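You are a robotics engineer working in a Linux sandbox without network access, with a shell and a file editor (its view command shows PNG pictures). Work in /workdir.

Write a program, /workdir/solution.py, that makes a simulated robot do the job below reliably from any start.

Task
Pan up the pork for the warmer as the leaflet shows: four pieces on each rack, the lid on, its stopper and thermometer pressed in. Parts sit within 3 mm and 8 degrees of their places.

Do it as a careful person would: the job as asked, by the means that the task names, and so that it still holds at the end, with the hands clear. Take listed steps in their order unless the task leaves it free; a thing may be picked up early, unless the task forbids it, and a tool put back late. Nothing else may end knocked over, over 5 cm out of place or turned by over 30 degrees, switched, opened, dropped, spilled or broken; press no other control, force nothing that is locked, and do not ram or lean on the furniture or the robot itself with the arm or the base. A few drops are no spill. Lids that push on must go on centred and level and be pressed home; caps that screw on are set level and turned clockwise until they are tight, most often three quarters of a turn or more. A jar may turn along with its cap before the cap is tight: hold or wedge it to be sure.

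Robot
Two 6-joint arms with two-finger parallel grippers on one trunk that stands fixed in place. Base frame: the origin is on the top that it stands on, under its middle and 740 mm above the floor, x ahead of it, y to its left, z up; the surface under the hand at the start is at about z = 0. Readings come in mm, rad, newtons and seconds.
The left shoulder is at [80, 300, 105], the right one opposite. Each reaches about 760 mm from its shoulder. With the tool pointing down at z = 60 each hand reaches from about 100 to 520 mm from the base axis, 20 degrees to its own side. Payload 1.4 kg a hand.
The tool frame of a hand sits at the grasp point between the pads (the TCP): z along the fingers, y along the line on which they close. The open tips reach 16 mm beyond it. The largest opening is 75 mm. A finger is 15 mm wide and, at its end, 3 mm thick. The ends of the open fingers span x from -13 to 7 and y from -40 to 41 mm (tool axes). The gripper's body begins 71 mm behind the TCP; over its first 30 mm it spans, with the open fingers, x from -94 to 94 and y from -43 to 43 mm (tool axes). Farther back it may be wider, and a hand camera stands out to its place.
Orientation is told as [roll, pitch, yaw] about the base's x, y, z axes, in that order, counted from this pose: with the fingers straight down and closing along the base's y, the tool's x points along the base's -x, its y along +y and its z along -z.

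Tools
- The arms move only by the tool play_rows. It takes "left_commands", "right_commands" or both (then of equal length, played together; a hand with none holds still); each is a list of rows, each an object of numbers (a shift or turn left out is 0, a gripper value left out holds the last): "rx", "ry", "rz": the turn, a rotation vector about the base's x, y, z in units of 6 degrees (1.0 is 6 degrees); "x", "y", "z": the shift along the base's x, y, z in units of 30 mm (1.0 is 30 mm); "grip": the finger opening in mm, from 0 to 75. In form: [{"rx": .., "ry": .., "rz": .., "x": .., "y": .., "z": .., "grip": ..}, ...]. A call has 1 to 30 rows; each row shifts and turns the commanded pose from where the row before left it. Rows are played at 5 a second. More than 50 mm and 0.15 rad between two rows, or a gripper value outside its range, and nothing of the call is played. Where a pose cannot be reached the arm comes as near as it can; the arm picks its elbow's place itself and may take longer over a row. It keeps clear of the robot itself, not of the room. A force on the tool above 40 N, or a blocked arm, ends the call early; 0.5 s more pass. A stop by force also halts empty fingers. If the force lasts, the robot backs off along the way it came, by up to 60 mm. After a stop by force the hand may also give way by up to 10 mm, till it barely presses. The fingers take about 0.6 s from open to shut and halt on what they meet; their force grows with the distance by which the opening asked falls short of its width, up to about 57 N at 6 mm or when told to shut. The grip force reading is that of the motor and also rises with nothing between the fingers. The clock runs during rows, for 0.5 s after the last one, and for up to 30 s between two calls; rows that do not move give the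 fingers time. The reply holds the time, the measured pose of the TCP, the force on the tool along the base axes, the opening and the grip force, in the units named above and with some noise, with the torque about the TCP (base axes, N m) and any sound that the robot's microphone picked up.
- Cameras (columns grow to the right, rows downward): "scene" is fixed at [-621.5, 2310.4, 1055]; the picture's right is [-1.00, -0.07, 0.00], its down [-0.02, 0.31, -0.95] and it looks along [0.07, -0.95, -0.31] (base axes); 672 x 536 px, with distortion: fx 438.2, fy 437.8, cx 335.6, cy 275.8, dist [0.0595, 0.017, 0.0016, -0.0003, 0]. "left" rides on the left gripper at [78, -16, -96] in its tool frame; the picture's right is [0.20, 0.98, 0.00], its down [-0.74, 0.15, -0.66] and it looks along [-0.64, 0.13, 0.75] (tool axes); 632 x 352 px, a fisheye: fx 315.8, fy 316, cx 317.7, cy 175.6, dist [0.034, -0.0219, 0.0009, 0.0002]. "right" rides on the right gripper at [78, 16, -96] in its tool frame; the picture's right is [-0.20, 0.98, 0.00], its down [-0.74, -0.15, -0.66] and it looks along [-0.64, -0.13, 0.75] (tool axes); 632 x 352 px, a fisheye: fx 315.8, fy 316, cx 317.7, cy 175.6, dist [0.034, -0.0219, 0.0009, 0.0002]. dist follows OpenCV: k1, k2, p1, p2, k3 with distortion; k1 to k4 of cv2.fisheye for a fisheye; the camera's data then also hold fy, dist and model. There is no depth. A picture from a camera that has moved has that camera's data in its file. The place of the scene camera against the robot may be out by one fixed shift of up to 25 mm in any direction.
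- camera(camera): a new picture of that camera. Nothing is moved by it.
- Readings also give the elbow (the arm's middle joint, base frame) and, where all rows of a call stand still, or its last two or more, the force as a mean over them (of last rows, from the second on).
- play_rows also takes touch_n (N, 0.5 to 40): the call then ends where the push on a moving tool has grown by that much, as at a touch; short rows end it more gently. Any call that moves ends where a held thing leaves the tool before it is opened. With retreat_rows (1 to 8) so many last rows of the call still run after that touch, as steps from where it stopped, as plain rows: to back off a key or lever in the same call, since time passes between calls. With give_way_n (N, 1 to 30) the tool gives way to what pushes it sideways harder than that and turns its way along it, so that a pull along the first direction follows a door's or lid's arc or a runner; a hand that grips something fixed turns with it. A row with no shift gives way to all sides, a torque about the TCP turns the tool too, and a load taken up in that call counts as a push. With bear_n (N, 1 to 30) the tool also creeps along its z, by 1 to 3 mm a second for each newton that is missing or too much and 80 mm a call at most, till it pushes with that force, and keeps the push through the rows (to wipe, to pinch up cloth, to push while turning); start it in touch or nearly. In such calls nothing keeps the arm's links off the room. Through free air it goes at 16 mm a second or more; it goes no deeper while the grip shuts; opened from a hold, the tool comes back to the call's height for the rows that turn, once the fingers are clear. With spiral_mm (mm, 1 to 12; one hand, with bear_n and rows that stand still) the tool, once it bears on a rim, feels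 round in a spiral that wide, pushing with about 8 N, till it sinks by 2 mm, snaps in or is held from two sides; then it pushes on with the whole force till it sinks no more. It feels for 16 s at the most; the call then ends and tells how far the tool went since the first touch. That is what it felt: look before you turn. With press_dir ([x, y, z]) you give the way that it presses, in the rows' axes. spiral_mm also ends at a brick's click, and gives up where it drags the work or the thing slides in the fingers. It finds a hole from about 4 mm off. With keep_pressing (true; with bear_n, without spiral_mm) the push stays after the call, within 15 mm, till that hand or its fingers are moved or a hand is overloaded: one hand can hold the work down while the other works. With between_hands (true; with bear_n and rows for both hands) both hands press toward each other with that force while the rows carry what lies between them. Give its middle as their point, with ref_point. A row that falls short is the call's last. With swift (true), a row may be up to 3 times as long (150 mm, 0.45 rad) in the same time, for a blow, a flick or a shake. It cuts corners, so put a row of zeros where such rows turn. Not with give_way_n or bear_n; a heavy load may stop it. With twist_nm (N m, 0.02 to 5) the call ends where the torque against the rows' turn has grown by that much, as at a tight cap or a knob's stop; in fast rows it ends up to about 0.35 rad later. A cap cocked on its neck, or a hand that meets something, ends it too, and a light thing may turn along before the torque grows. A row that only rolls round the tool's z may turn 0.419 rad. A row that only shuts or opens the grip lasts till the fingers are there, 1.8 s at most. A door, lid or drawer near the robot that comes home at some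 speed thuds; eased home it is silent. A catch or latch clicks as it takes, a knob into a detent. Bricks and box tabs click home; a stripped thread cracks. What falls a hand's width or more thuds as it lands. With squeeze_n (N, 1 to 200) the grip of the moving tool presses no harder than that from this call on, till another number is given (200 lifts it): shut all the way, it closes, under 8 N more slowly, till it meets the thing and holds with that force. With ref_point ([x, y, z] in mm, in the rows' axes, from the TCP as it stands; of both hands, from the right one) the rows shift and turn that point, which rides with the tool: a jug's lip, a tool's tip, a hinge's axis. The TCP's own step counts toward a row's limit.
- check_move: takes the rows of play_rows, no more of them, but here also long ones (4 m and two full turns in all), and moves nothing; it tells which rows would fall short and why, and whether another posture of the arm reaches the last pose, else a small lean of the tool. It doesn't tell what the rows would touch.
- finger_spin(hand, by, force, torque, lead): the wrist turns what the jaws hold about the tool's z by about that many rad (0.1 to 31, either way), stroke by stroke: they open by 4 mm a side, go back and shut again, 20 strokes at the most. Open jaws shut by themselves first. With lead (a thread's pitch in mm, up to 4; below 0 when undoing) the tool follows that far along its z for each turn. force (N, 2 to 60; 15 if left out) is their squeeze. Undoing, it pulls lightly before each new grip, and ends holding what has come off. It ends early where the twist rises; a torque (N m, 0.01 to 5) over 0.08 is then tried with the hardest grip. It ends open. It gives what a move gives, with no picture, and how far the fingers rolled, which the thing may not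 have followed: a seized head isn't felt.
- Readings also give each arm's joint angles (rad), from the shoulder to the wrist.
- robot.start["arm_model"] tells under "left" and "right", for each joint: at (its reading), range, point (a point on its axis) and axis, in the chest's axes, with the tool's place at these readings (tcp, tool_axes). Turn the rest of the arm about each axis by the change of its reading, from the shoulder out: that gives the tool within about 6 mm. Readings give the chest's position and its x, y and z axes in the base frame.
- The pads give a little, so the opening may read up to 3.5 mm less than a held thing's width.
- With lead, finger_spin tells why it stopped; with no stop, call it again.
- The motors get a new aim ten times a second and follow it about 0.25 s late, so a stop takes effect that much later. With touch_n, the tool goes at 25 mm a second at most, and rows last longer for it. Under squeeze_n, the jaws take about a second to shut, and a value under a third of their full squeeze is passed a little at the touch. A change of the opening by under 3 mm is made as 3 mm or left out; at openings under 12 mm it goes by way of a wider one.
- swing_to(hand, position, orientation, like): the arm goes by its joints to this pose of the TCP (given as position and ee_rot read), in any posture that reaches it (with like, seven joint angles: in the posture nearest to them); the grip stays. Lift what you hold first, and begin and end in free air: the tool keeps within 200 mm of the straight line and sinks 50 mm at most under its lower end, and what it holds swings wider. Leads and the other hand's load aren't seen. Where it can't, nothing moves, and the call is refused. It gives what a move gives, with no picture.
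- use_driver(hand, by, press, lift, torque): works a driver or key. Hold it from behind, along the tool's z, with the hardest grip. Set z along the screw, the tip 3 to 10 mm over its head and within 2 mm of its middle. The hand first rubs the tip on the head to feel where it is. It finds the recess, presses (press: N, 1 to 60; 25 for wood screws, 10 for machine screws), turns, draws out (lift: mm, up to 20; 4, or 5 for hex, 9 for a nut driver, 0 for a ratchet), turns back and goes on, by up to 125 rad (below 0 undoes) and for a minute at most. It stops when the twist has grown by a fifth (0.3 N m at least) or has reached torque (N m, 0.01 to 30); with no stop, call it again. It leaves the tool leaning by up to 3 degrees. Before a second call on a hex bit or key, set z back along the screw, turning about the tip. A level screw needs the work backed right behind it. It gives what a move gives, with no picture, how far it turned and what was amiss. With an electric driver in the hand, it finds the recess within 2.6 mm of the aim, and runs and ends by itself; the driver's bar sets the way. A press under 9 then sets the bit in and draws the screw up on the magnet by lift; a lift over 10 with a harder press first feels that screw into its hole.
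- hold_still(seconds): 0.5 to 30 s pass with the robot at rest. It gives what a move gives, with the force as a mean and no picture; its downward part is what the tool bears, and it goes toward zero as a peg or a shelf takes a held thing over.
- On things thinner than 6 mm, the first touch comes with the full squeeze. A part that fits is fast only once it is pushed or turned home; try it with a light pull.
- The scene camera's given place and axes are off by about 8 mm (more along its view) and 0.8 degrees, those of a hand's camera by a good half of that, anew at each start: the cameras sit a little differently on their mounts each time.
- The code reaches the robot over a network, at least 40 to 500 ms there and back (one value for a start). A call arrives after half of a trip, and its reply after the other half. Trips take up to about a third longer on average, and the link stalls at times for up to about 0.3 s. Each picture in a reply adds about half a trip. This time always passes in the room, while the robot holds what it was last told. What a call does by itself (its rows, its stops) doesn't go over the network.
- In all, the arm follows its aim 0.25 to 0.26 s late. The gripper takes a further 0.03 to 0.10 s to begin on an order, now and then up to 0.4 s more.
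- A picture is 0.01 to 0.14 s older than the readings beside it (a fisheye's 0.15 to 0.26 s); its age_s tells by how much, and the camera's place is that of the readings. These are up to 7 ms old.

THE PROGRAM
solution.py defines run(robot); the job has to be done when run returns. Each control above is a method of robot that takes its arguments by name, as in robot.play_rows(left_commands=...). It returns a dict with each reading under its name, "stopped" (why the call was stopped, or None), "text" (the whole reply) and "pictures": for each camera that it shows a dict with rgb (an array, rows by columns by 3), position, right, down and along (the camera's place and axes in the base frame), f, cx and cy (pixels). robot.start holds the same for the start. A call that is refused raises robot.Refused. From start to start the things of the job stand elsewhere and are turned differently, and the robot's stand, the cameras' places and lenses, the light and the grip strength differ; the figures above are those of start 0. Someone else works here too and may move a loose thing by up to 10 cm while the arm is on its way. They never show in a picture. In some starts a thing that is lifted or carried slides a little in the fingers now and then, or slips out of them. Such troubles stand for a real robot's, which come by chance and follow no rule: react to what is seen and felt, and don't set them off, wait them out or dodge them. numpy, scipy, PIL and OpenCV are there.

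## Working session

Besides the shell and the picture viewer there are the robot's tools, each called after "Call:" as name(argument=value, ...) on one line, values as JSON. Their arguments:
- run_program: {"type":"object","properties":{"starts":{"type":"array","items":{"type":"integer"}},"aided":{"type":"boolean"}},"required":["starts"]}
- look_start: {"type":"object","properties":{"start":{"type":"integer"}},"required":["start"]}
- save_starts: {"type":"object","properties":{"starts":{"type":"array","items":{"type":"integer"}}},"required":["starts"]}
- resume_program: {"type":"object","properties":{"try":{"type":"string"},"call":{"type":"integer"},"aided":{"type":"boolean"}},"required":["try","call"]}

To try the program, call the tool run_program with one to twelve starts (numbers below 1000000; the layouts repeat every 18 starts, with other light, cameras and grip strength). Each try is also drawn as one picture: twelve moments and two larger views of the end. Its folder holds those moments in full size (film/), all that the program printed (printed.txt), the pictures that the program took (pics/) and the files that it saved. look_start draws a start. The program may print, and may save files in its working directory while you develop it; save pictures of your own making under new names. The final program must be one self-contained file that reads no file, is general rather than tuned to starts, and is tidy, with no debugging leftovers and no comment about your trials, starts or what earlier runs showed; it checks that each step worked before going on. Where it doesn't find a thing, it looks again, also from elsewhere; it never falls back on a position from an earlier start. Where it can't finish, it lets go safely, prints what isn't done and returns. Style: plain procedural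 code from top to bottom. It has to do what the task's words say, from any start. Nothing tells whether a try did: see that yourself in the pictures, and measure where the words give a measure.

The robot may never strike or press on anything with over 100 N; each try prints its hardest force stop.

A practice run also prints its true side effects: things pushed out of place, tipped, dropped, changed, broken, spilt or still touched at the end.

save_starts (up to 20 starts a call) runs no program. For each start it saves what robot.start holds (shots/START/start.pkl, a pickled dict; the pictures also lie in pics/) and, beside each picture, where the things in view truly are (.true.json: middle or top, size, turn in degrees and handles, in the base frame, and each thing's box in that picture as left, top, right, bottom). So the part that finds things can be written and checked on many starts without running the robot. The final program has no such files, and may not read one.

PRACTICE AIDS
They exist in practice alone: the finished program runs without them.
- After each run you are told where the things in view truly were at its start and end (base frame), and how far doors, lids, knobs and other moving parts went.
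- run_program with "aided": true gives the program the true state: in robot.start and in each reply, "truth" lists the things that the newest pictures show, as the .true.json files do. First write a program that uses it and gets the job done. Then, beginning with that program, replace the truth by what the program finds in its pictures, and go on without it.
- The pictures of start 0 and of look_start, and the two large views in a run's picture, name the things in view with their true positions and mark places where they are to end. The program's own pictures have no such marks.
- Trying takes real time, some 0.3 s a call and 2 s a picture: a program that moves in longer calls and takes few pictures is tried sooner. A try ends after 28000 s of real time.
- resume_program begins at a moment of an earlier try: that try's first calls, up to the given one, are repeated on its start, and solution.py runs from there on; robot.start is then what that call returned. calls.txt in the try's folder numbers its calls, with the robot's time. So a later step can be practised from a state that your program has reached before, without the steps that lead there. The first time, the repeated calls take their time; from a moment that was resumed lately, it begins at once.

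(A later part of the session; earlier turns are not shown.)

```bash
cd /workdir; cat src/e_filter.py src/f_find.py
```

```text
# ------------------------------------------------------------------ the estimate of arms and things

# An arm's errors: joint offsets, joint give per N m, a drift that fades with posture, and its mount.
OFFSETS, GIVE, DRIFT, BASE = slice(0, 6), slice(6, 12), slice(12, 18), slice(18, 24)
USUAL_ERRORS = np.r_[np.r_[np.zeros(6), 0, 0.06, 0, 0.15, 0.75, 0, np.zeros(6)] * DEG, 2.8, 0, -1, 0, -0.87 * DEG, 0]
ERROR_SIZES = np.r_[np.r_[0.6, 0.6, 0.7, 2.7, 1.8, 2.7, 0.001, 0.03, 0.03, 0.2, 0.25, 0.3,
                          0.1, 0.08, 0.1, 0.15, 0.15, 0.15] * DEG, 11, 4, 4, np.array([0.3, 0.55, 0.1]) * DEG]
BACKLASH = np.array([0.14, 0, 0, 0, 0.04, 0.04]) * DEG
MOUNT_SIZES = np.array([4, 4, 4, 0.5 * DEG, 0.5 * DEG, 0.5 * DEG])


def new_world(robot):
    arms = {hand: Record(hand=hand, errors=USUAL_ERRORS.copy(), slot=slice(24 * index, 24 * index + 24),
                         camera=camera_mount(hand), mount_spread=np.diag(MOUNT_SIZES ** 2), held=None,
                         joints=np.zeros(6), last_look=np.zeros(6), slack=np.zeros(6), failures=[])
            for index, hand in enumerate(SIDE)}
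    world = Record(robot=robot, arms=arms, things=[], spread=np.diag(np.tile(ERROR_SIZES, 2) ** 2),
                   unexplored=[], random=np.random.default_rng(0))
    note(world, robot.start)
    return world


def note(world, reply):
    """Take in the readings of a reply."""
    for hand, arm in world.arms.items():
        joints = np.delete(reply[hand + "_joint angles"], 2)
        arm.slack = np.clip(arm.slack - (joints - arm.joints), -BACKLASH, BACKLASH)
        arm.joints, arm.opening = joints, reply[hand + "_grip_width"]
        if arm.held:
            move(world, arm.held, tool_pose(arm) @ arm.held.grip)
    return reply


def riders(world, thing):
    """The things that have been put on or into this one."""
    direct = [other for other in world.things if other.place and other.place.parent is thing]
    return direct + [rider for other in direct for rider in riders(world, other)]


def move(world, thing, pose):
    """Give a thing a new pose; what it carries goes along."""
    change = pose @ inverse(thing.pose)
    for moved in [thing, *riders(world, thing)]:
        moved.pose = change @ moved.pose


def joint_errors(arm, joints, load=None):
    load = (arm.held.kind.mass if arm.held else 0.0) if load is None else load
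    return arm.errors[OFFSETS] + arm.errors[DRIFT] + arm.errors[GIVE] * weight_torques(arm.hand, links(arm.hand, joints), load)


def mount_error(arm):
    return nudge(mount(arm.hand), arm.errors[BASE]) @ inverse(mount(arm.hand))


def true_links(arm, joints):
    """Where the links truly are at these joint readings."""
    return mount_error(arm) @ links(arm.hand, joints + joint_errors(arm, joints))


def tool_pose(arm):
    return true_links(arm, arm.joints + arm.slack)[6]


def joints_for(arm, tool):
    """The joint readings at which the tool truly has this pose."""
    joints = solve_joints(arm.hand, inverse(mount_error(arm)) @ tool)
    return joints - joint_errors(arm, joints)


def turned_spread(pose, sizes):
    """The spread in table axes of errors whose sizes are given along the pose's heading."""
    axes = np.kron(np.eye(2), turn(2, heading(pose))[:3, :3])
    return axes @ np.diag(np.square(sizes)) @ axes.T


def add_thing(world, kind):
    count = len(world.spread)
    world.spread = np.pad(world.spread, (0, 6))
    world.things.append(Record(kind=kind, slot=slice(count, count + 6), pose=None, place=None, seen=False, checked=False,
                               covered=False, corrections=0))
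    return world.things[-1]


def forget(world, thing, pose, sizes):
    """Start a thing's estimate anew at this pose."""
    thing.pose, thing.checked = pose, False
    world.spread[thing.slot] = world.spread[:, thing.slot] = 0
    world.spread[thing.slot, thing.slot] = turned_spread(pose, sizes)


def loosen(world, thing, sizes):
    world.spread[thing.slot, thing.slot] += turned_spread(thing.pose, sizes)


def solids(things):
    return [(thing.pose, thing.kind.slabs) for thing in things if thing.pose is not None]


def blinds(world, thing):
    """The solids that may hide a thing, and those against which its outline would not show."""
    others = [other for other in world.things if other is not thing]
    return (solids(other for other in others if other.kind.opaque),
            solids(other for other in others if other.kind.channel == thing.kind.channel != GREY))


def aim(world, view):
    """Bring a view's camera pose up to date; the drift of other postures is forgotten on the way."""
    arm = view.arm
    kept = np.exp(-length(view.joints - arm.last_look) / 1.2)
    arm.last_look = view.joints
    arm.errors[DRIFT] *= kept
    index = np.arange(arm.slot.start, arm.slot.stop)[DRIFT]
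    world.spread[index] *= kept
    world.spread[:, index] *= kept
    world.spread[index, index] += (1 - kept ** 2) * ERROR_SIZES[DRIFT] ** 2
    view.camera = true_links(arm, view.joints)[6] @ arm.camera


def arm_effect(world, arm, joints, point):
    """How the errors of the estimate shift and turn a point that rides with the hand."""
    frames = true_links(arm, joints)
    axes = joint_axes(arm.hand, frames)
    by_joint = np.hstack([np.cross(axes, point - frames[:6, :3, 3]), axes]).T
    by_mount = np.eye(6)
    by_mount[:3, 3:] = np.cross(np.eye(3), point - mount(arm.hand)[:3, 3]).T
    effect = np.zeros((6, len(world.spread)))
    effect[:, arm.slot] = np.hstack([by_joint, by_joint * weight_torques(arm.hand, frames), by_joint, by_mount])
    return effect


def is_exact(kind):
    """Whether a model is so true to its thing that any view of it tells where it is."""
    return kind.roughness < 1


def fit_noise(kind, ray):
    """What a fit to one picture may be off by, for the model is not exact; most of it along the ray."""
    span = length(kind.slabs[:, 3:5] + kind.slabs[:, 6:7]).max()
    error = kind.roughness / 1.5 + length(ray) / 1500
    noise = np.diag(np.square([error] * 3 + [2 * error / span] * 2 + [error / span]))
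    noise[:3, :3] += np.outer(ray, ray) * (error / span) ** 2
    return noise


def absorb(world, effect, spread, step, new_spread):
    """Kalman update: a quantity that was expected with this spread has moved by step and has new_spread."""
    gain = np.linalg.solve(spread, effect @ world.spread).T
    change = gain @ step
    world.spread -= gain @ (spread - new_spread) @ gain.T
    world.spread = (world.spread + world.spread.T) / 2
    for arm in world.arms.values():
        arm.errors = arm.errors + change[arm.slot]
    for thing in world.things:
        if thing.pose is not None:
            thing.pose = nudge(thing.pose, change[thing.slot])


def examine(world, view, thing, start=None):
    """Fit a thing where it is expected."""
    aim(world, view)
    centre = thing.pose[:3, 3]
    effect = -arm_effect(world, view.arm, view.joints, centre)
    effect[:, thing.slot] = np.eye(6)
    spread = effect @ world.spread @ effect.T + fit_noise(thing.kind, centre - view.camera[:3, 3])
    found = fit(view, thing.kind, thing.pose, spread, blinds(world, thing), start)
    found.good = found.score > thing.kind.needed and found.share > 0.15 and found.surprise < 28
    found.effect, found.prior = effect, spread
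    return found


def observe(world, view, thing, start=None):
    """Fit a thing where it is expected and, if it is there, learn from the fit."""
    found = examine(world, view, thing, start)
    if found.good:
        absorb(world, found.effect, found.prior, found.step, found.spread)
    return found


def measure_pork(world, view, thing):
    """Centre a piece between its extremes as seen from above: the pieces differ in shape but fill the same box."""
    aim(world, view)
    grid = ground((0, 0), 64, 18, 0.5)[:, 68:-68]
    meat = sample(view.images[MEAT], project(carry(inverse(view.camera) @ thing.pose, grid))) > 0.5
    labels = cv2.connectedComponents(cv2.morphologyEx(np.uint8(meat), cv2.MORPH_OPEN, np.ones((5, 5))))[1]
    spots = grid[labels == np.bincount(labels[labels > 0], minlength=2).argmax()][:, :2]
    if len(spots) == 0:
        return False
    excess = np.abs(np.ptp(spots, axis=0) - PORK_BOX)
    effect = -arm_effect(world, view.arm, view.joints, thing.pose[:3, 3])
    effect[:, thing.slot] = np.eye(6)
    effect = thing.pose[:3, :2].T @ effect[:3]
    noise = np.diag(np.array([0.6, 0.9]) ** 2 + (excess / 3) ** 2 + (excess / 4) ** 4)
    spread = effect @ world.spread @ effect.T + noise
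    absorb(world, effect, spread, (spots.min(0) + spots.max(0)) / 2, np.zeros((2, 2)))
    return True


def remember(world):
    return world.spread.copy(), [(item, vars(item).copy()) for item in [*world.arms.values(), *world.things]]


def recall(world, memory):
    world.spread = memory[0].copy()
    for item, fields in memory[1]:
        vars(item).update(fields)


# ------------------------------------------------------------------ pictures

FINGER = np.array([(6.7, 0, 16), (6.7, 2.6, 16), (-5.5, 0, 16), (-5.5, 2.6, 16),
                   (6.7, 0, -10.4), (6.7, 7.5, -10.4), (-27, 0, -10.4), (-27, 7.5, -10.4),
                   (6.7, 2, -53.3), (6.7, 25.5, -53.3), (-64, 2, -53.3), (-64, 25.5, -53.3),
                   (6.7, 2, -72), (6.7, 25.5, -72), (-64, 2, -72), (-64, 25.5, -72)])


def free_pixels(arm):
    """The part of the picture that the gripper does not cover."""
    free = np.ones((HEIGHT, WIDTH), np.uint8)
    parts = [FINGER[rows] * [1, side, 1] + [0, side * arm.opening / 2, 0]
             for side in (1, -1) for rows in (slice(0, 8), slice(4, 16))]
    shares = np.linspace(0, 1, 5)[:, None, None, None]
    for corners in parts + [loop(45, 48, 0, -60, -38)[::7], loop(45, 48, 0, -75, -38)[::7]]:
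        dense = (shares * corners + (1 - shares) * corners[:, None]).reshape(-1, 3)
        cv2.fillConvexPoly(free, cv2.convexHull(project(carry(inverse(arm.camera), dense)).astype(np.int32)), 0)
    return cv2.erode(free, np.ones((9, 9)), borderValue=0) > 0


def channels(rgb):
    """Local contrast, three cuts of a redness that is blind to grey, brass and colour cast, and a mottle without glints."""
    grey = cv2.GaussianBlur(np.float32(rgb).mean(2), (0, 0), 0.5) + 12
    logs = np.log(cv2.GaussianBlur(np.float32(rgb), (0, 0), 0.7) + 12)
    redness = logs @ np.float32([1, -1.6, 0.6])
    redness -= np.median(redness[np.abs(redness - np.percentile(redness[::5], 30)) < 0.1])
    meat = cv2.GaussianBlur(cv2.medianBlur(4 * np.clip(redness, 0.08, 0.24), 5), (0, 0), 0.7)
    mottle = np.log(np.maximum(np.float32(rgb) @ np.float32([1, 0, -0.7]), 0) + 15)
    return [grey / cv2.GaussianBlur(grey, (0, 0), 12), meat, np.maximum(redness - 0.35, 0), np.clip(-3 * redness, 0.1, 0.7),
            cv2.GaussianBlur(mottle, (0, 0), 1.5) - cv2.GaussianBlur(mottle, (0, 0), 10)]


def take_view(world, arm):
    rgb = world.robot.camera(camera=arm.hand)["pictures"][arm.hand]["rgb"]
    view = Record(arm=arm, joints=arm.joints + arm.slack, free=free_pixels(arm), images=channels(rgb))
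    aim(world, view)
    return view


def find_camera_mount(arm, view):
    """Correct the camera's place on the hand from the edges of the open fingers."""
    edges = []
    for side in (1, -1):
        corners = FINGER * [1, side, 1] + [0, side * arm.opening / 2, 0]
        far_edge = [(-5.6, side * arm.opening / 2, 15.3), (-48, side * (arm.opening / 2 + 2.2), -34.6)]
        edges += [strip(corners[[0, 1, 5, 9]], 2, bright=-side, up=(1, 0, 0)), strip(far_edge, 3, bright=side, up=(1, 0, 0))]
    on_hand = Record(camera=arm.camera, images=view.images, free=np.indices((HEIGHT, WIDTH))[0] < 295)
    found = fit(on_hand, model("fingers", [], edges), np.eye(4), arm.mount_spread)
    if found.score > 0.5 and found.surprise < 28:
        arm.camera = inverse(found.pose) @ arm.camera
        arm.mount_spread = found.spread + np.diag((MOUNT_SIZES / 20) ** 2)
    return found


# ------------------------------------------------------------------ finding things

WANTED = [PAN, GRATE, LOW_RACK, TALL_RACK, LID, HOLDER, LEAFLET] + [PORK] * 8 + [STOPPER, THERMOMETER]
SMALL = ("pork", "stopper", "thermometer")
ON_TABLE = np.array([60, 60, 0.3, 0.1 * DEG, 0.1 * DEG, 0.5])


def supports(world, thing):
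    return solids(other for other in world.things if other is not thing and other.kind in (GRATE, PAN, LID, LOW_RACK, TALL_RACK))


def doubt(world, thing, pose):
    """The sizes of the errors of a pose that a search has given; pork may lie aslant on an edge."""
    kind = thing.kind
    if kind is PORK:
        ends = carry(pose, np.array([(x, 0, 0) for x in np.linspace(-52, 52, 9)]))
        gaps = distance_to(supports(world, thing), ends, 5)
        level = gaps.max() < 3 or (gaps.min() > 5 and abs(pose[2, 3]) < 3)
        return np.array([12, 12, 2 if level else 7, 1 * DEG, (1 if level else 12) * DEG, 12 * DEG])
    return np.array([12, 12, 5, 2 * DEG, 2 * DEG, 0.01]) if kind.name in SMALL else ON_TABLE


def middle(kind, pose):
    return carry(pose, UP[None] * (kind.slabs[:, 2] + kind.slabs[:, 5]).max() / 2)[0]


def onto_support(world, thing, pose, eye):
    """Slide a small thing along the line of sight until it stands on something."""
    if thing.kind.name not in SMALL:
        return pose
    ray = middle(thing.kind, pose) - eye
    steps = (np.arange(150, -1, -3.0) - pose[2, 3])[:, None] / ray[2] * ray
    stands = np.r_[distance_to(supports(world, thing), pose[:3, 3] + steps[:-1], 1) < 1, True]
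    return shift(*steps[stands.argmax()]) @ pose


def sightings(world, view, things, centre, radius, floor=0.0):
    """Search one picture for things of these kinds; gives the fits that are worth a closer look."""
    aim(world, view)
    cache, results = {}, []
    for thing in things:
        kind = thing.kind
        for pose in search(view, kind, shift(z=floor), centre, radius, 9 if kind is PORK else 3, cache):
            pose = onto_support(world, thing, pose, view.camera[:3, 3])
            effect = arm_effect(world, view.arm, view.joints, pose[:3, 3])
            spread = (effect @ world.spread @ effect.T + turned_spread(pose, doubt(world, thing, pose))
                      + fit_noise(kind, pose[:3, 3] - view.camera[:3, 3]))
            found = fit(view, kind, pose, spread, blinds(world, thing)[:1], pose)
            if found.score < 0.6 * kind.needed or found.surprise > 20:
                continue
            if kind.twins:
                found = best_twin(view, kind, found.pose, blinds(world, thing)[:1])[1]
            if found.score > kind.needed and found.share > 0.35:
                results.append(Record(kind=kind, view=view, rest=pose, seen=inverse(view.camera) @ found.pose,
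                                      quality=found.score * np.sqrt(found.share)))
    return sorted(results, key=lambda sighting: -sighting.quality)


def headed_like(pose, like):
    return pose @ turn(2, np.pi) if pose[:3, 0] @ like[:3, 0] < 0 else pose


def seen_pose(world, sighting):
    """Where a sighting puts its thing now."""
    aim(world, sighting.view)
    return sighting.view.camera @ sighting.seen


def adopt(world, thing, sighting):
    """Start a thing's estimate from a sighting, unless another thing is there."""
    pose = seen_pose(world, sighting)
    others = solids(other for other in world.things if other is not thing and other.kind is not HOLDER)
    if distance_to(others, middle(thing.kind, pose)[None], 0)[0] < 0:
        return False
    rest = shift(*pose[:2, 3], sighting.rest[2, 3]) @ turn(2, heading(pose))
    forget(world, thing, rest, doubt(world, thing, rest))
    return observe(world, sighting.view, thing, pose).good


def agreement(world, views, thing):
    """Fit a thing in all views, nearest first; how much more speaks for its being there than against it."""
    ordered = sorted(views, key=lambda view: length(view.camera[:3, 3] - thing.pose[:3, 3]))
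    fits = [observe(world, view, thing) for view in ordered if length(view.camera[:3, 3] - thing.pose[:3, 3]) < 680]
    return sum(found.share * (1 if found.good else -1) for found in fits)


def sight_table(world, views, things):
    """Search what each view shows of the table."""
    kinds = list({thing.kind.name: thing for thing in things}.values())
    results = []
    for view in views:
        ahead = view.camera[:3, 2] - 0.15 * view.camera[:3, 1]
        centre = view.camera[:3, 3] + ahead * min(view.camera[2, 3] / max(-ahead[2], 0.1), 500)
        results += sightings(world, view, kinds, centre, 390)
    return sorted(results, key=lambda sighting: -sighting.quality)


def calibrate(world, landmarks, candidates):
    """Learn the arms' errors from sightings of the parts that can be told from a single picture."""
    left = candidates
    for _ in range(2):
        waiting, left = left, []
        for sighting in waiting:
            thing, memory = next(thing for thing in landmarks if thing.kind is sighting.kind), remember(world)
            if not (adopt(world, thing, sighting) if thing.pose is None
                    else observe(world, sighting.view, thing, headed_like(seen_pose(world, sighting), thing.pose)).good):
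                recall(world, memory)
                left.append(sighting)
    for thing in landmarks:
        thing.pose = None
    world.spread *= 4


def identify(world, views, things, candidates):
    """Give each thing the best of the sightings that the other views bear out."""
    for thing in things:
        for sighting in [sighting for sighting in candidates if sighting.kind is thing.kind]:
            candidates.remove(sighting)
            memory = remember(world)
            if adopt(world, thing, sighting) and agreement(world, views, thing) > 0.5:
                break
            recall(world, memory)
```

```bash
cd /workdir; cat src/g_space.py src/h_move.py
```

```text
# ------------------------------------------------------------------ free space

WALL_X = 768.0
FIXTURES = [(shift(), np.array([slab(55, 55, 55, 0, 110), slab(32, 32, 32, 0, 900)]))]
FIXTURES += [(mount(hand), np.array([slab(100, 36, 0, -105, -98), slab(40, 40, 40, -105, 35), slab(85, 85, 85, -30, 45)])) for hand in SIDE]
UPPER_ARM_BALLS = [(1, 0, 0, z, 36) for z in (60, 110, 160, 210)]
ARM_BALLS = ([(2, 0, 0, 0, 42)] + [(2, -60, 0, z, 34) for z in (45, 95, 145, 195, 245)]
             + [(3, 0, 0, 37, 36), (4, 0, 0, 0, 36), (5, 0, 0, 42, 32)])
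LEVERS = np.array([400, 400, 350, 230, 190, 130])
MARGIN_ON_THE_WAY = 18.0


def hand_balls(arm, opening):
    """Balls that fill the gripper and its camera, as rows of link, x, y, z and radius."""
    balls = [(x, y, -86, 16) for x in (-9, -32, -55, -78) for y in (-27, 0, 27)] + [(25, 0, -105, 18), (55, 0, -112, 18)]
    balls += [(*carry(arm.camera, np.array([[x, y, -12]]))[0], 13) for x in (-9, 9) for y in (-9, 9)]
    for z in (14.5, 10, 5, 0, -6, -13, -21, -30, -40, -51, -63):
        back, radius = (np.interp(-z, (-16, 10.4, 53.3), values) for values in ((-5.5, -27, -64), (1.3, 3.8, 12.7)))
        count = round((6.7 - back) / max(2 * radius, 5) + 0.5)
        balls += [(x, side * (opening / 2 + radius), z, radius) for side in (1, -1)
                  for x in np.linspace(back + radius, 6.7 - radius, count)]
    return np.insert(balls, 0, 6, axis=1)


def hull(kind):
    """Points on the edges of a thing's slabs."""
    spacing = np.clip(kind.slabs[:, 3:5].max() / 6, 8, 18)
    return np.vstack([strip(loop(half_x + corner, half_y + corner, corner, z + side * half_z, x, y), spacing)[:, :3]
                      for x, y, z, half_x, half_y, half_z, corner, _ in kind.slabs for side in (-1, 1)])


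def placed_balls(frames, balls):
    balls = np.array(balls, float)
    frames = frames[..., balls[:, 0].astype(int), :3, :]
    return np.einsum("...ij,...j->...i", frames[..., :3], balls[:, 1:4]) + frames[..., 3], balls[:, 4]


def obstacles(world, skip=None):
    return FIXTURES + solids(thing for thing in world.things if thing is not skip) + world.unexplored


def other_arm(world, arm):
    return world.arms["left" if arm.hand == "right" else "right"]


def as_solid(arm):
    balls = UPPER_ARM_BALLS + ARM_BALLS + [(6, x, 0, z, 48) for x, z in ((-55, -75), (0, -75), (65, -100), (-10, -20))]
    centres, radii = placed_balls(true_links(arm, arm.joints), balls)
    return shift(), np.array([slab(r, r, r, z - r, z + r, x, y) for (x, y, z), r in zip(centres, radii)])


def clearance(arm, joints, around, opening, load=None):
    """The gap that the arm, and the points of a load in its tool frame, leave at each of these postures."""
    balls = [ARM_BALLS, hand_balls(arm, opening)]
    if load is not None:
        balls.append(np.c_[np.full(len(load), 6), load, np.zeros(len(load))])
    gaps = []
    for batch in np.array_split(joints, len(joints) // 100 + 1):
        frames = true_links(arm, batch)
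        centres, radii = placed_balls(frames, np.vstack(balls))
        gap = np.minimum(distance_to(around, centres, 62), np.minimum(centres[..., 2], WALL_X - centres[..., 0]))
        own, own_radii = placed_balls(frames, UPPER_ARM_BALLS)
        hand = slice(len(ARM_BALLS), None)
        gap[:, hand] = np.minimum(gap[:, hand], (length(centres[:, hand, None] - own[:, None]) - own_radii).min(-1))
        gaps.append((gap - radii).min(-1))
    return np.concatenate(gaps)


def like_failures(arm, tools):
    """How much these poses of the tool resemble those in which something went wrong."""
    return sum(np.exp(-np.sum(((tools - failed)[..., :3, :] / [0.4, 0.4, 0.4, 100]) ** 2, (-2, -1))) for failed in arm.failures)


def load_of(arm):
    return carry(arm.held.grip, hull(arm.held.kind)) if arm.held else None


def route(world, arm, goal, opening):
    """Postures from the present one to goal whose straight connections are free and keep a load level."""
    around = obstacles(world, arm.held) + [as_solid(other_arm(world, arm))]
    ends, load, opening = np.array([arm.joints, goal]), load_of(arm), max(opening, arm.opening)
    end_gaps = clearance(arm, ends, around, opening, load) - 1.5

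    def tilts(joints):
        return np.arccos(np.clip((links(arm.hand, joints)[:, 6] @ arm.held.grip)[:, 2, 2], -1, 1))

    def free(joints):
        needed = np.minimum((end_gaps + 0.08 * length((joints[:, None] - ends) * LEVERS)).min(1), MARGIN_ON_THE_WAY)
        level = tilts(joints) < tilts(ends).max() + leeway * arm.held.kind.sway if arm.held else True
        return level & (clearance(arm, joints, around, opening, load) > needed)

    def connected(first, second):
        return free(np.linspace(first, second, int(length((second - first) * LEVERS) / 12) + 2)).all()

    for leeway in (1, 1, 2, 3):
        if connected(*ends):
            return ends
        shares = np.clip(world.random.uniform(-0.3, 1.3, (400, 1)), 0, 1)
        strays = world.random.normal((0, -0.2, -0.1, 0, 0, 0), 0.35, (400, 6)) * world.random.uniform(0.2, 1.3, (400, 1))
        vias = ends[0] + shares * (ends[1] - ends[0]) + strays
        vias = vias[joint_room(vias) > 0.08]
        nodes = np.vstack([ends, vias[free(vias)][:90]])
        costs, checked = length((nodes[:, None] - nodes) * LEVERS) + 80, set()
        while len(checked) < 300:
            totals, previous = dijkstra(costs, indices=1, return_predecessors=True)
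            if np.isinf(totals[0]):
                break
            path = [0]
            while path[-1] != 1:
                path.append(previous[path[-1]])
            for edge in set(zip(path, path[1:])) - checked:
                checked.add(edge)
                if not connected(*nodes[list(edge)]):
                    costs[edge] = costs[edge[::-1]] = np.inf
                    break
            else:
                return nodes[path]
    raise Setback("no free way for the " + arm.hand + " arm")


# ------------------------------------------------------------------ moves

ROW_KEYS, ROW_UNIT = ("x", "y", "z", "rx", "ry", "rz"), np.array([30, 30, 30, 6 * DEG, 6 * DEG, 6 * DEG])
PARKED = np.array([-1.3, -0.3, 1.5, 1.4, 1.57, 0.0])
STIFFNESS = np.array([80, 80, 80, 10, 10, 10])


def play(world, arm, steps, opening=None, **options):
    """Play shifts and turns of the tool and give what the robot has to tell; any stop is a setback."""
    grip, text = {} if opening is None else {"grip": float(opening)}, ""
    rows = [dict(zip(ROW_KEYS, (step / ROW_UNIT).tolist()), **grip) for step in steps]
    for first in range(0, len(rows), 30):
        reply = note(world, world.robot.play_rows(**{arm.hand + "_commands": rows[first:first + 30]}, **options))
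        text += reply["text"]
        if reply["stopped"]:
            raise Setback(f"the {arm.hand} arm was stopped: {reply['stopped']}")
        if any(float(gap) > 6 for gap in re.findall(r"short by ([\d.]+) mm", text)):
            raise Setback(f"the {arm.hand} arm fell short of its goal")
    return text


def weight(arm):
    return 9.81 * arm.held.kind.mass if arm.held else 0.0


def braced(arm, joints, push=0.0):
    """The angles to command so that the soft joints stay at these under the load and a push straight down."""
    frames = true_links(arm, joints)
    per_newton = (weight_torques(arm.hand, frames, 1 / 9.81) - weight_torques(arm.hand, frames)) / STIFFNESS
    return joints + np.multiply(push - weight(arm), per_newton)


def steps_through(arm, postures):
    tools = links(arm.hand, postures)[:, 6]
    return [difference(after, before) for before, after in zip(tools, tools[1:])]


def eased(rows):
    """Shares of a way at the ends of at least this many rows, of which the first and the last are short."""
    sizes = np.r_[0, 0.5, np.ones(max(int(np.ceil(rows)) - 1, 0)), 0.5]
    return np.cumsum(sizes) / sizes.sum()


def travel(world, arm, goal, opening=None):
    """Go to a posture by a free way."""
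    if joint_room(goal) < 0:
        raise Setback(f"out of the {arm.hand} arm's reach")
    postures = braced(arm, route(world, arm, goal, opening or 0))
    pace, steps = (32, 0.1) if arm.held else (46, 0.14), []
    for start, end in zip(postures, postures[1:]):
        shares = np.linspace(0, 1, 40)
        bits = np.reshape(steps_through(arm, start + np.outer(shares, end - start)), (-1, 2, 3))
        rows = np.r_[0, np.cumsum((length(bits) / pace).max(1))]
        steps += steps_through(arm, start + np.outer(np.interp(eased(rows[-1]) * rows[-1], rows, shares), end - start))
    play(world, arm, steps + [np.zeros(6)], opening)


def step_to(arm, tool):
    """The shift and turn to command so that the tool truly gets to this pose."""
    joints = joints_for(arm, tool) - arm.slack
    if joint_room(joints) < -0.03:
        raise Setback(f"out of the {arm.hand} arm's reach")
    return steps_through(arm, braced(arm, np.array([arm.joints, joints])))[0]


def slide(world, arm, tool, pace=15.0, **options):
    """Move the tool straight to a pose, by pace mm a row."""
    step = step_to(arm, tool)
    shares = np.diff(eased(max(length(step[:3]) / pace, length(step[3:]) / 0.06)))
    play(world, arm, np.r_[shares, 0][:, None] * step, **options)


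def settle(world, arm, tool, within=0.7):
    """Take out what friction and sag have left of a move; false, and eased off again, if something is in the way."""
    lag = np.zeros(6)
    for _ in range(4):
        step = step_to(arm, tool)
        if length(step[:3]) < within and length(step[3:]) < within / 80:
            break
        slide(world, arm, tool)
        lag += step_to(arm, tool)
        if length(lag[:3]) > 10:
            play(world, arm, [-lag / 3] * 3)
            return False
    return True


def grip(world, arm, opening, squeeze=200):
    play(world, arm, [np.zeros(6)], opening, squeeze_n=squeeze)


def change_push(world, arm, before, after):
    """Go over from one push straight down to another without moving the tool."""
    pushes = np.linspace(before, after, 3)[:, None]
    play(world, arm, steps_through(arm, braced(arm, arm.joints, pushes)) + [np.zeros(6)])


def press(world, arm, most):
    """Push straight down, harder and harder, and ease off again; true if something snapped home."""
    postures, snapped, done = braced(arm, arm.joints, np.arange(0, most + 1, 2)[:, None]), False, 0
    while not snapped and done + 1 < len(postures):
        snapped = "snap" in play(world, arm, steps_through(arm, postures[done:done + 3]) + [np.zeros(6)])
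        done += 2
    play(world, arm, steps_through(arm, postures[done::-2]) + [np.zeros(6)])
    return snapped


def make_room(world, arm):
    """Get the other arm out of this one's way."""
    other = other_arm(world, arm)
    if length((other.joints - PARKED) * LEVERS) > 40:
        travel(world, other, PARKED)
```

```bash
cd /workdir; cat src/i_look.py src/j_plan.py
```

```text
# ------------------------------------------------------------------ looking

SURVEY = [((-1.4, -0.2, 1.4, 1.4, 1.2, 1.9), 75), ((-1.3, 0.5, 0.7, 1.4, 0.8, 1.9), 75),
          ((-0.5, -0.4, 1.8, 1.4, 0.7, 1.9), 75), ((-0.7, 0.0, 1.4, 1.3, 0.6, 1.9), 0),
          ((0.3, 0.4, 0.8, 1.4, 1.1, 1.9), 0), ((0.3, 0.1, 1.3, 1.2, 0.7, 1.9), 0),
          ((0.3, -0.3, 1.75, 1.4, 1.57, 0.0), 75), ((1.2, -0.6, 2.0, 1.4, 2.6, -1.9), 0),
          ((0.2, -0.2, 1.7, 1.4, 2.5, -1.9), 0), ((-0.6, -0.1, 1.5, 1.4, 2.2, -1.5), 75)]
WANDER = np.array([0.25, 0.25, 0.05, 0.02 * DEG, 0.02 * DEG, 0.1 * DEG])
PLAY_IN_THE_FINGERS = np.array([1.2, 0.4, 1.2, 1 * DEG, 2.5 * DEG, 1.5 * DEG])


def missing(world):
    return [thing for thing in world.things if thing.pose is None]


def note_table(world):
    """The table reaches at least as far to the sides as the things on it."""
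    sides = np.concatenate([carry(thing.pose, hull(thing.kind))[:, 1] for thing in world.things if thing.pose is not None])
    world.table = np.array([(0, sides.min()), (WALL_X - 20, sides.max())])


def tour(world, stray=0.0):
    """Pictures of the whole table from both hands."""
    views = []
    for arm in (world.arms["right"], world.arms["left"]):
        make_room(world, arm)
        for posture, opening in SURVEY:
            travel(world, arm, posture + stray * world.random.uniform(-1, 1, 6), opening)
            views.append(take_view(world, arm))
            if opening:
                find_camera_mount(arm, views[-1])
    return views


def find_missing(world, views):
    """Search pictures for the things that have no pose; the large ones first, for the others may stand on them."""
    for small in (False, True):
        things = [thing for thing in missing(world) if (thing.kind.name in SMALL) == small]
        if things:
            identify(world, views, things, sight_table(world, views, things))


def survey(world):
    """Find all things and the errors of the arms."""
    for kind in WANTED:
        add_thing(world, kind)
    world.unexplored = [(shift(), np.array([slab(350, 900, 0, 0, 100, 480)]))]
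    views = tour(world)
    landmarks = [thing for thing in world.things if thing.kind in (PAN, GRATE, LOW_RACK, TALL_RACK)]
    candidates = sight_table(world, views, landmarks)
    calibrate(world, landmarks, candidates)
    identify(world, views, landmarks, candidates)
    find_missing(world, views)
    if missing(world):
        find_missing(world, tour(world, 0.1))
    world.unexplored = []
    note_table(world)


def follow(world, view, thing):
    """Search a picture for a thing that is no longer where it was; what it carries goes along."""
    memory, before = remember(world), thing.pose
    floor = before[2, 3] if thing.place else 0.0
    for sighting in sightings(world, view, [thing], before[:3, 3], 140, floor):
        if adopt(world, thing, sighting):
            if thing.kind.period == np.pi:
                thing.pose = headed_like(thing.pose, before)
            for rider in riders(world, thing):
                forget(world, rider, thing.pose @ inverse(before) @ rider.pose, NEAR / 2)
            return True
        recall(world, memory)
    return False


def skin_in_sight(world, view, thing):
    """The points of a piece's skin that a picture shows squarely, and which of them look like meat."""
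    samples = carry_edges(thing.pose, thing.kind.skin)
    samples = samples[np.sum(unit(view.camera[:3, 3] - samples[:, :3]) * samples[:, 9:12], 1) > 0.4]
    points = samples[in_sight(view, samples, blinds(world, thing)[0]), :3]
    if len(points) < 0.25 * len(samples):
        return points[:0], np.zeros(0, bool)
    return points, sample(view.images[MEAT], project(carry(inverse(view.camera), points))) > 0.5


def mottle_at(view, points):
    """The pattern of meat at points in the tool frame, scaled so that equal patterns have the product 1."""
    values = sample(view.images[MOTTLE], project(carry(inverse(view.arm.camera), points)))
    return unit(values - values.mean(-1, keepdims=True))


def note_mottle(world, arm, thing):
    """Note how the piece that has just been taken looks; false if there is no meat between the fingers."""
    view = take_view(world, arm)
    points, is_meat = skin_in_sight(world, view, thing)
    thing.marks = carry(inverse(tool_pose(arm)), points[is_meat])
    thing.mottle = mottle_at(view, thing.marks) if is_meat.any() else None
    return is_meat.sum() > 0.5 * len(points)


def track_grip(view, thing):
    """See by its mottle how a held piece has slid and turned between the fingers."""
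    best = np.zeros(3)
    for size, counts in ((1, (9, 9, 21)), (0.3, (7, 7, 11)), (0.08, (5, 5, 7))):
        tries = best + size * np.array(list(product(*(np.linspace(-1, 1, count) for count in counts))))
        moves = turn(1, tries[:, 2] * 40 * DEG)
        moves[:, [0, 2], 3] = 12 * tries[:, :2]
        matches = mottle_at(view, carry(moves, thing.marks)) @ thing.mottle
        index = np.argmax(matches - 0.12 * length(tries) ** 2)
        best = tries[index]
    thing.match = matches[index]
    if matches[index] > 0.45:
        thing.grip = moves[index] @ thing.first_grip
        thing.pose = tool_pose(view.arm) @ thing.grip
    return matches[index] > 0.45


def refit_grip(world, view, thing):
    """See how the held thing sits in the fingers; if it is not as it was taken, it has slid."""
    tool = view.camera @ inverse(view.arm.camera)
    expected = tool @ thing.first_grip
    lever = np.kron(np.eye(2), tool[:3, :3])
    lever[:3, 3:] = np.cross(tool[:3, :3].T, expected[:3, 3] - carry(tool, 8 * UP[None])).T
    noise = fit_noise(thing.kind, expected[:3, 3] - view.camera[:3, 3])
    for slid, looseness in enumerate((1, np.array([6, 1, 6, 2, 4, 2]))):
        spread = lever @ np.diag((looseness * PLAY_IN_THE_FINGERS) ** 2) @ lever.T
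        found = fit(view, thing.kind, expected, spread + noise, blinds(world, thing))
        if found.score > thing.kind.needed and found.surprise < 16:
            if slid or is_exact(thing.kind):
                thing.pose = nudge(expected, spread @ np.linalg.solve(spread + noise, found.step))
                thing.grip = inverse(tool) @ thing.pose
            if slid:
                thing.first_grip = thing.grip
            return True
    return False


def verify(world, view, thing):
    """Whether a picture shows a thing where it is expected, and whether it shows clearly that it has gone."""
    if thing.kind is PORK:
        _, is_meat = skin_in_sight(world, view, thing)
        return is_meat.sum() > 0.6 * len(is_meat), is_meat.sum() < 0.4 * len(is_meat)
    found = (observe if is_exact(thing.kind) else examine)(world, view, thing)
    return found.good, found.share > 0.6 and found.score < 0.4 * thing.kind.needed


def look(world, arm, wanted=None):
    """Take a picture and bring all that it shows up to date; what has clearly gone, or is wanted, is searched for."""
    view, lost = take_view(world, arm), []
    for thing in sorted(world.things, key=lambda thing: (thing.kind.roughness, thing.kind is PAN)):
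        thing.seen = False
        if thing is arm.held:
            thing.seen = track_grip(view, thing) if thing.kind is PORK else refit_grip(world, view, thing)
        elif thing.pose is not None and not thing.covered and length(thing.pose[:3, 3] - view.camera[:3, 3]) < 480:
            loosen(world, thing, WANDER)
            thing.seen, gone = verify(world, view, thing)
            if (gone and not thing.place) or (thing is wanted and not thing.seen and thing.kind is not PORK):
                lost.append(thing)
    for thing in lost:
        thing.seen = follow(world, view, thing)
        thing.checked = False
    return view


def viewpoint(world, points, distance, directions, stray, used):
    """An empty hand and a posture from which it sees some points, from near one of the directions but a new one."""
    centre, offers = points.mean(0), []
    screens = solids(thing for thing in world.things if thing.kind.opaque)
    for arm in [arm for arm in world.arms.values() if not arm.held]:
        wished = unit(world.random.choice(directions, 8000))
        away = unit(world.random.normal(wished, (stray, stray, 0)))
        cameras = np.tile(np.eye(4), (len(away), 1, 1))
        cameras[:, :3, :3] = Rotation.random(len(away), world.random).as_matrix()
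        cameras[:, :3, 3] = centre + away * distance * world.random.uniform(0.9, 1.25, (len(away), 1))
        joints = joints_for(arm, cameras @ inverse(arm.camera))
        good = np.flatnonzero((joint_room(joints) > 0.08) & (np.sum(cameras[:, :3, 2] * away, 1) < -0.6))
        hidden = 1 - in_picture(Record(camera=cameras[good], free=free_pixels(arm)), points).mean(1)
        sight_lines = centre + away[good, None] * np.linspace(60, distance, 12)[:, None]
        costs = 5000 * hidden + length((joints[good] - arm.joints) * LEVERS) + 500 * length(away - wished)[good] ** 2
        costs += sum(800 * np.exp(-(length(away[good] - side) / 0.4) ** 2) for side in used)
        costs += 2000 * (distance_to(screens, sight_lines, 5).min(1) < 5)
        costs += 500 * like_failures(arm, cameras[good] @ inverse(arm.camera))
        free = clearance(arm, joints[good], obstacles(world), arm.opening) > MARGIN_ON_THE_WAY
        offers += [(cost, arm, joints[index], away[index]) for cost, index in zip(costs[free], good[free])]
    if not offers and stray < 0.5:
        return viewpoint(world, points, distance, directions, stray + 0.2, used)
    if not offers:
        raise Setback("no place to look from")
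    _, arm, posture, side = min(offers, key=lambda offer: offer[0])
    used.append(side)
    return arm, posture


def surroundings(thing, margin):
    """A grid of points at half a thing's height that reaches beyond it by a margin."""
    half = (np.abs(thing.kind.slabs[:, :2]) + thing.kind.slabs[:, 3:5] + thing.kind.slabs[:, 6:7]).max(0) + margin
    grid = np.array(list(product(np.linspace(-1, 1, 9) * half[0], np.linspace(-1, 1, 5) * half[1], [0])))
    return carry(thing.pose, grid + middle(thing.kind, shift()))


def look_at(world, thing, points, distance, directions=(UP,), stray=0.02, used=None):
    """Go and look at a thing from where these points are in view."""
    arm, posture = viewpoint(world, points, distance, directions, stray, [] if used is None else used)
    make_room(world, arm)
    travel(world, arm, posture)
    return look(world, arm, thing)


def seek(world, thing):
    """Look for a thing from several sides of where it was, and at last on the whole table."""
    used = []
    for margin, distance in ((30, 240), (80, 320), (80, 320), (80, 320)):
        look_at(world, thing, surroundings(thing, margin), distance, stray=0.4, used=used)
        if thing.seen:
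            return
    thing.pose = thing.place = None
    find_missing(world, tour(world, 0.1))


def inspect(world, thing):
    """Measure a thing from straight above; a lid on the pan hides it and takes a look from the side as well."""
    view = look_at(world, thing, surroundings(thing, 10), 190 if thing.kind.name in SMALL else 280)
    if thing.kind is PORK:
        found = examine(world, view, thing)
        thing.seen = (found.good and found.surprise < 10) or follow(world, view, thing) or thing.seen
    if not thing.seen:
        return seek(world, thing)
    if thing.kind is PORK:
        measure_pork(world, view, thing)
    if thing.kind.twins and not riders(world, thing):
        aim(world, view)
        thing.pose = thing.pose @ best_twin(view, thing.kind, thing.pose, blinds(world, thing))[0]
    if thing.kind is LID and thing.place:
        points = np.vstack([surroundings(thing, 10), surroundings(thing.place.parent, 20)])
        corners = np.array(list(product((-0.5, 0.5), (-0.5, 0.5), [0.75]))) @ thing.pose[:3, :3].T
        look_at(world, thing, points, 360, corners, 0.1)
    thing.checked = True
# ------------------------------------------------------------------ grasps and plans

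BACKED_OFF = shift(15, 0, -65)
FIRST_LIFT = 45.0
PARKED_ARM = np.array([slab(125, 125, 125, 0, 350)])


def grasp_family(points, tip_depth, opening, pitches, tilts=(0, 1, 1), yaw=0.0):
    """Grasps round each (x, z, cost) point of a thing, which the finger tips pass by tip_depth.

    The hand pitches about the line on which it closes and tilts across it; both are given in
    degrees as the largest angle, the step, and the angle that counts as one unit of cost.
    """
    poses, costs = [], []
    for (x, z, cost), pitch, tilt in product(points, *(np.arange(-most, most + 1, step) for most, step, _ in (pitches, tilts))):
        beyond = np.clip((tip_depth - 6 * abs(np.sin(pitch * DEG))) / np.cos(pitch * DEG), 3.5, 14)
        poses.append(shift(x, 0, z) @ turn(2, yaw) @ turn(0, tilt * DEG) @ turn(1, pitch * DEG) @ FINGERS_DOWN @ shift(z=beyond - 16))
        costs.append(cost + (pitch / pitches[2]) ** 2 + abs(tilt) / tilts[2])
    return Record(poses=np.array(poses), costs=np.array(costs), opening=opening)


def set_handling(kind, *families, width, squeeze=200, sway=12 * DEG, engages=8, press=0):
    """How a kind is held, the usual grasps first; sway is the tilt that it bears on the way."""
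    vars(kind).update(families=families, width=width, squeeze=squeeze, sway=sway, engages=engages, press=press)


set_handling(PORK, grasp_family([(0, 20, 0)], 10.5, 56, (50, 10, 40), (10, 10, 8)),
             grasp_family([(0, 20, 4), (0, 26, 4.5), (0, 30, 6), (-15, 26, 6), (15, 26, 6)], 10.5, 50, (45, 15, 40), (30, 10, 12)),
             width=42, squeeze=25, sway=np.pi)
set_handling(LOW_RACK, grasp_family([(0, LOW_DECK + 22, 0)], 12, 36, (48, 8, 40), yaw=np.pi / 2), width=4)
set_handling(TALL_RACK, grasp_family([(0, TALL_DECK + 22, 0)], 12, 36, (48, 8, 40), yaw=np.pi / 2), width=4)
set_handling(LID, grasp_family([(0, HANDLE_Z, 0)], 14, 44, (49, 7, 50), (49, 7, 60)), width=12, engages=14)
set_handling(STOPPER, grasp_family([(0, 21, 0)], 7, 31, (56, 4, 30)), width=16, sway=np.pi, engages=12, press=32)
set_handling(THERMOMETER, grasp_family([(0, 32, 0)], 5, 58, (56, 4, 40)), width=42, sway=np.pi, engages=25, press=32)


def pose_of(place):
    return place.parent.pose @ place.offset if place.parent else place.offset


def symmetries(kind):
    return turn(2, np.arange(0, 2 * np.pi, kind.period or np.pi / 18))


def stroke_costs(arm, tools, strokes, around, opening, wanted):
    """What tight joints and tight gaps make straight strokes of the tool cost; infinite where they can't be made."""
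    costs = np.full(wanted.shape, np.inf)
    samples = np.repeat(tools[wanted][:, None], 4, axis=1)
    samples[..., :3, 3] += np.linspace(0, 1, 4)[:, None] * np.broadcast_to(strokes, wanted.shape + (3,))[wanted][:, None]
    joints = joints_for(arm, samples)
    room, gap = joint_room(joints).min(1), np.zeros(len(joints))
    gap[room > 0.05] = clearance(arm, joints[room > 0.05].reshape(-1, 6), around, opening).reshape(-1, 4).min(1)
    costs[wanted] = np.where(gap > 0.5, 4 * np.maximum(0.25 - room, 0) + 0.15 * np.maximum(7 - gap, 0), np.inf)
    return costs


def press_costs(arm, tools, force):
    """What a push costs: the more the wrist yields the more, and much if it can't be commanded at all."""
    joints = np.nan_to_num(joints_for(arm, tools))
    aims = braced(arm, joints, force)
    possible = (joint_room(aims) > 0) & (distance_to(FIXTURES, links(arm.hand, aims)[..., 6, :3, 3], 60) > 50)
    return 3 * length(aims - joints) + 8 * ~possible


def access(world, arm, thing, pose, family, rise=None):
    """Per grasp, the best way to have a hand at a thing with this pose and to get both away from there.

    With a rise the thing must go straight up by so much; without, it may also come toward the arm.
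    """
    kind, around = thing.kind, obstacles(world, thing) + [(mount(other_arm(world, arm).hand), PARKED_ARM)]
    turns, grasps = symmetries(kind), family.poses
    tools = pose @ turns[:, None] @ grasps
    balls = hand_balls(arm, family.opening)
    fits = (distance_to([(shift(), kind.slabs)], carry(grasps, balls[:, 1:4]), 20) > balls[:, 4]).all(1)
    costs = stroke_costs(arm, tools, tools[..., :3, :3] @ BACKED_OFF[:3, 3], around, family.opening, np.tile(fits, (len(turns), 1)))
    costs += 2 * like_failures(arm, tools) + (press_costs(arm, tools, kind.press) if rise and kind.press else 0)
    lifts, lift_costs = np.zeros(costs.shape + (3,)), np.full(costs.shape, np.inf)
    inward, points = unit((mount(arm.hand) - pose)[:3, 3] * [1, 1, 0]), carry(pose, hull(kind))
    for slant in (0,) if rise else (0, 0.4, 0.9):
        lift = (rise or FIRST_LIFT) * (UP + slant * inward)
        if slant == 0 or distance_to(around, points + np.linspace(0.3, 1, 4)[:, None, None] * lift, 4).min() > 3:
            wanted = np.isfinite(costs) & np.isinf(lift_costs)
            lifts[wanted] = lift
            lift_costs[wanted] = stroke_costs(arm, tools, lift, around, kind.width, wanted)[wanted] + slant
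    best = (costs + lift_costs).argmin(0), np.arange(len(grasps))
    return Record(family=family, costs=(costs + lift_costs)[best], turns=turns[best[0]], lifts=lifts[best],
                  joints=np.nan_to_num(solve_joints(arm.hand, tools[best])))


def transfer(arm, thing, place, taking, giving):
    family = taking.family
    costs = family.costs + taking.costs + giving.costs + np.sum((giving.joints - taking.joints)[:, 3:] ** 2, 1) / 12
    best = costs.argmin()
    return Record(arm=arm, thing=thing, place=place, cost=costs[best], lift=taking.lifts[best], opening=family.opening,
                  grasp=taking.turns[best] @ family.poses[best])


def cheapest(plans):
    return min(plans, key=lambda plan: plan.cost)


def free_spots(world, thing):
    """Places on the grate or the table where a thing would lie free, those between the arms first."""
    grate = next(other for other in world.things if other.kind is GRATE)
    around, points = obstacles(world, thing), hull(thing.kind)
    draws = world.random.uniform((90, -300, 0), (560, 620, np.pi), (3000, 3))
    for x, y, yaw in draws[np.argsort(np.hypot(draws[:, 0] - 280, draws[:, 1]) * world.random.uniform(1, 3, len(draws)))]:
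        pose = shift(x, y) @ turn(2, yaw)
        footprint = carry(pose, points)
        on_grate = thing.kind is PORK and np.all(np.abs(carry(inverse(grate.pose), footprint)[:, :2]) < (146, 128))
        on_table = np.all((footprint[:, :2] > world.table[0]) & (footprint[:, :2] < world.table[1]))
        others = [solid for solid in around if not (on_grate and solid[1] is GRATE.slabs)]
        pose[2, 3] = GRATE_TOP if on_grate else 0
        if on_table and distance_to(others, carry(pose, points), 16).min() > 15:
            yield Record(kind=thing.kind, parent=None, offset=pose, rise=None)


def relays(world, thing, places, family):
    """Plans that bring a thing to a free spot from which an arm can take it on to one of the places."""
    arms, usual, plans = list(world.arms.values()), thing.kind.families[0], []
    taking = {arm: access(world, arm, thing, thing.pose, family) for arm in arms}
    takers = [arm for arm in arms if np.isfinite(taking[arm].costs).any()]
    giving = {(arm, place): access(world, arm, thing, pose_of(place), usual, place.rise) for arm in arms for place in places}
    for spot in islice(free_spots(world, thing), 100 if takers else 0):
        there = {arm: access(world, arm, thing, spot.offset, usual) for arm in arms}
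        onward = cheapest(transfer(arm, thing, place, there[arm], giving[arm, place]) for arm in arms for place in places)
        if np.isfinite(onward.cost):
            plan = cheapest(transfer(arm, thing, spot, taking[arm], there[arm] if family is usual
                                     else access(world, arm, thing, spot.offset, family)) for arm in takers)
            plan.cost = 2.5 + plan.cost / 3 + onward.cost + (0.5 if spot.offset[2, 3] == 0 else 0)
            plans += [plan] * int(np.isfinite(plan.cost))
        if len(plans) == 10:
            break
    return plans


def choose_transfer(world, things, places):
    """The best way to get one of these things to one of these places, or to a spot on the way there."""
    kind, arms = things[0].kind, list(world.arms.values())
    for family in kind.families:
        taking = {(arm, thing): access(world, arm, thing, thing.pose, family) for arm in arms for thing in things}
        giving = {(arm, place): access(world, arm, things[0], pose_of(place), family, place.rise) for arm in arms for place in places}
        best = cheapest(transfer(arm, thing, place, taking[arm, thing], giving[arm, place])
                        for arm in arms for thing in things for place in places)
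        if best.cost > 3.5:
            easiest = min(things, key=lambda thing: min((family.costs + taking[arm, thing].costs).min() for arm in arms))
            best = cheapest([best] + relays(world, easiest, places, family))
        if np.isfinite(best.cost):
            return best
    raise Setback(f"no arm can bring the {kind.name} to its place")
```

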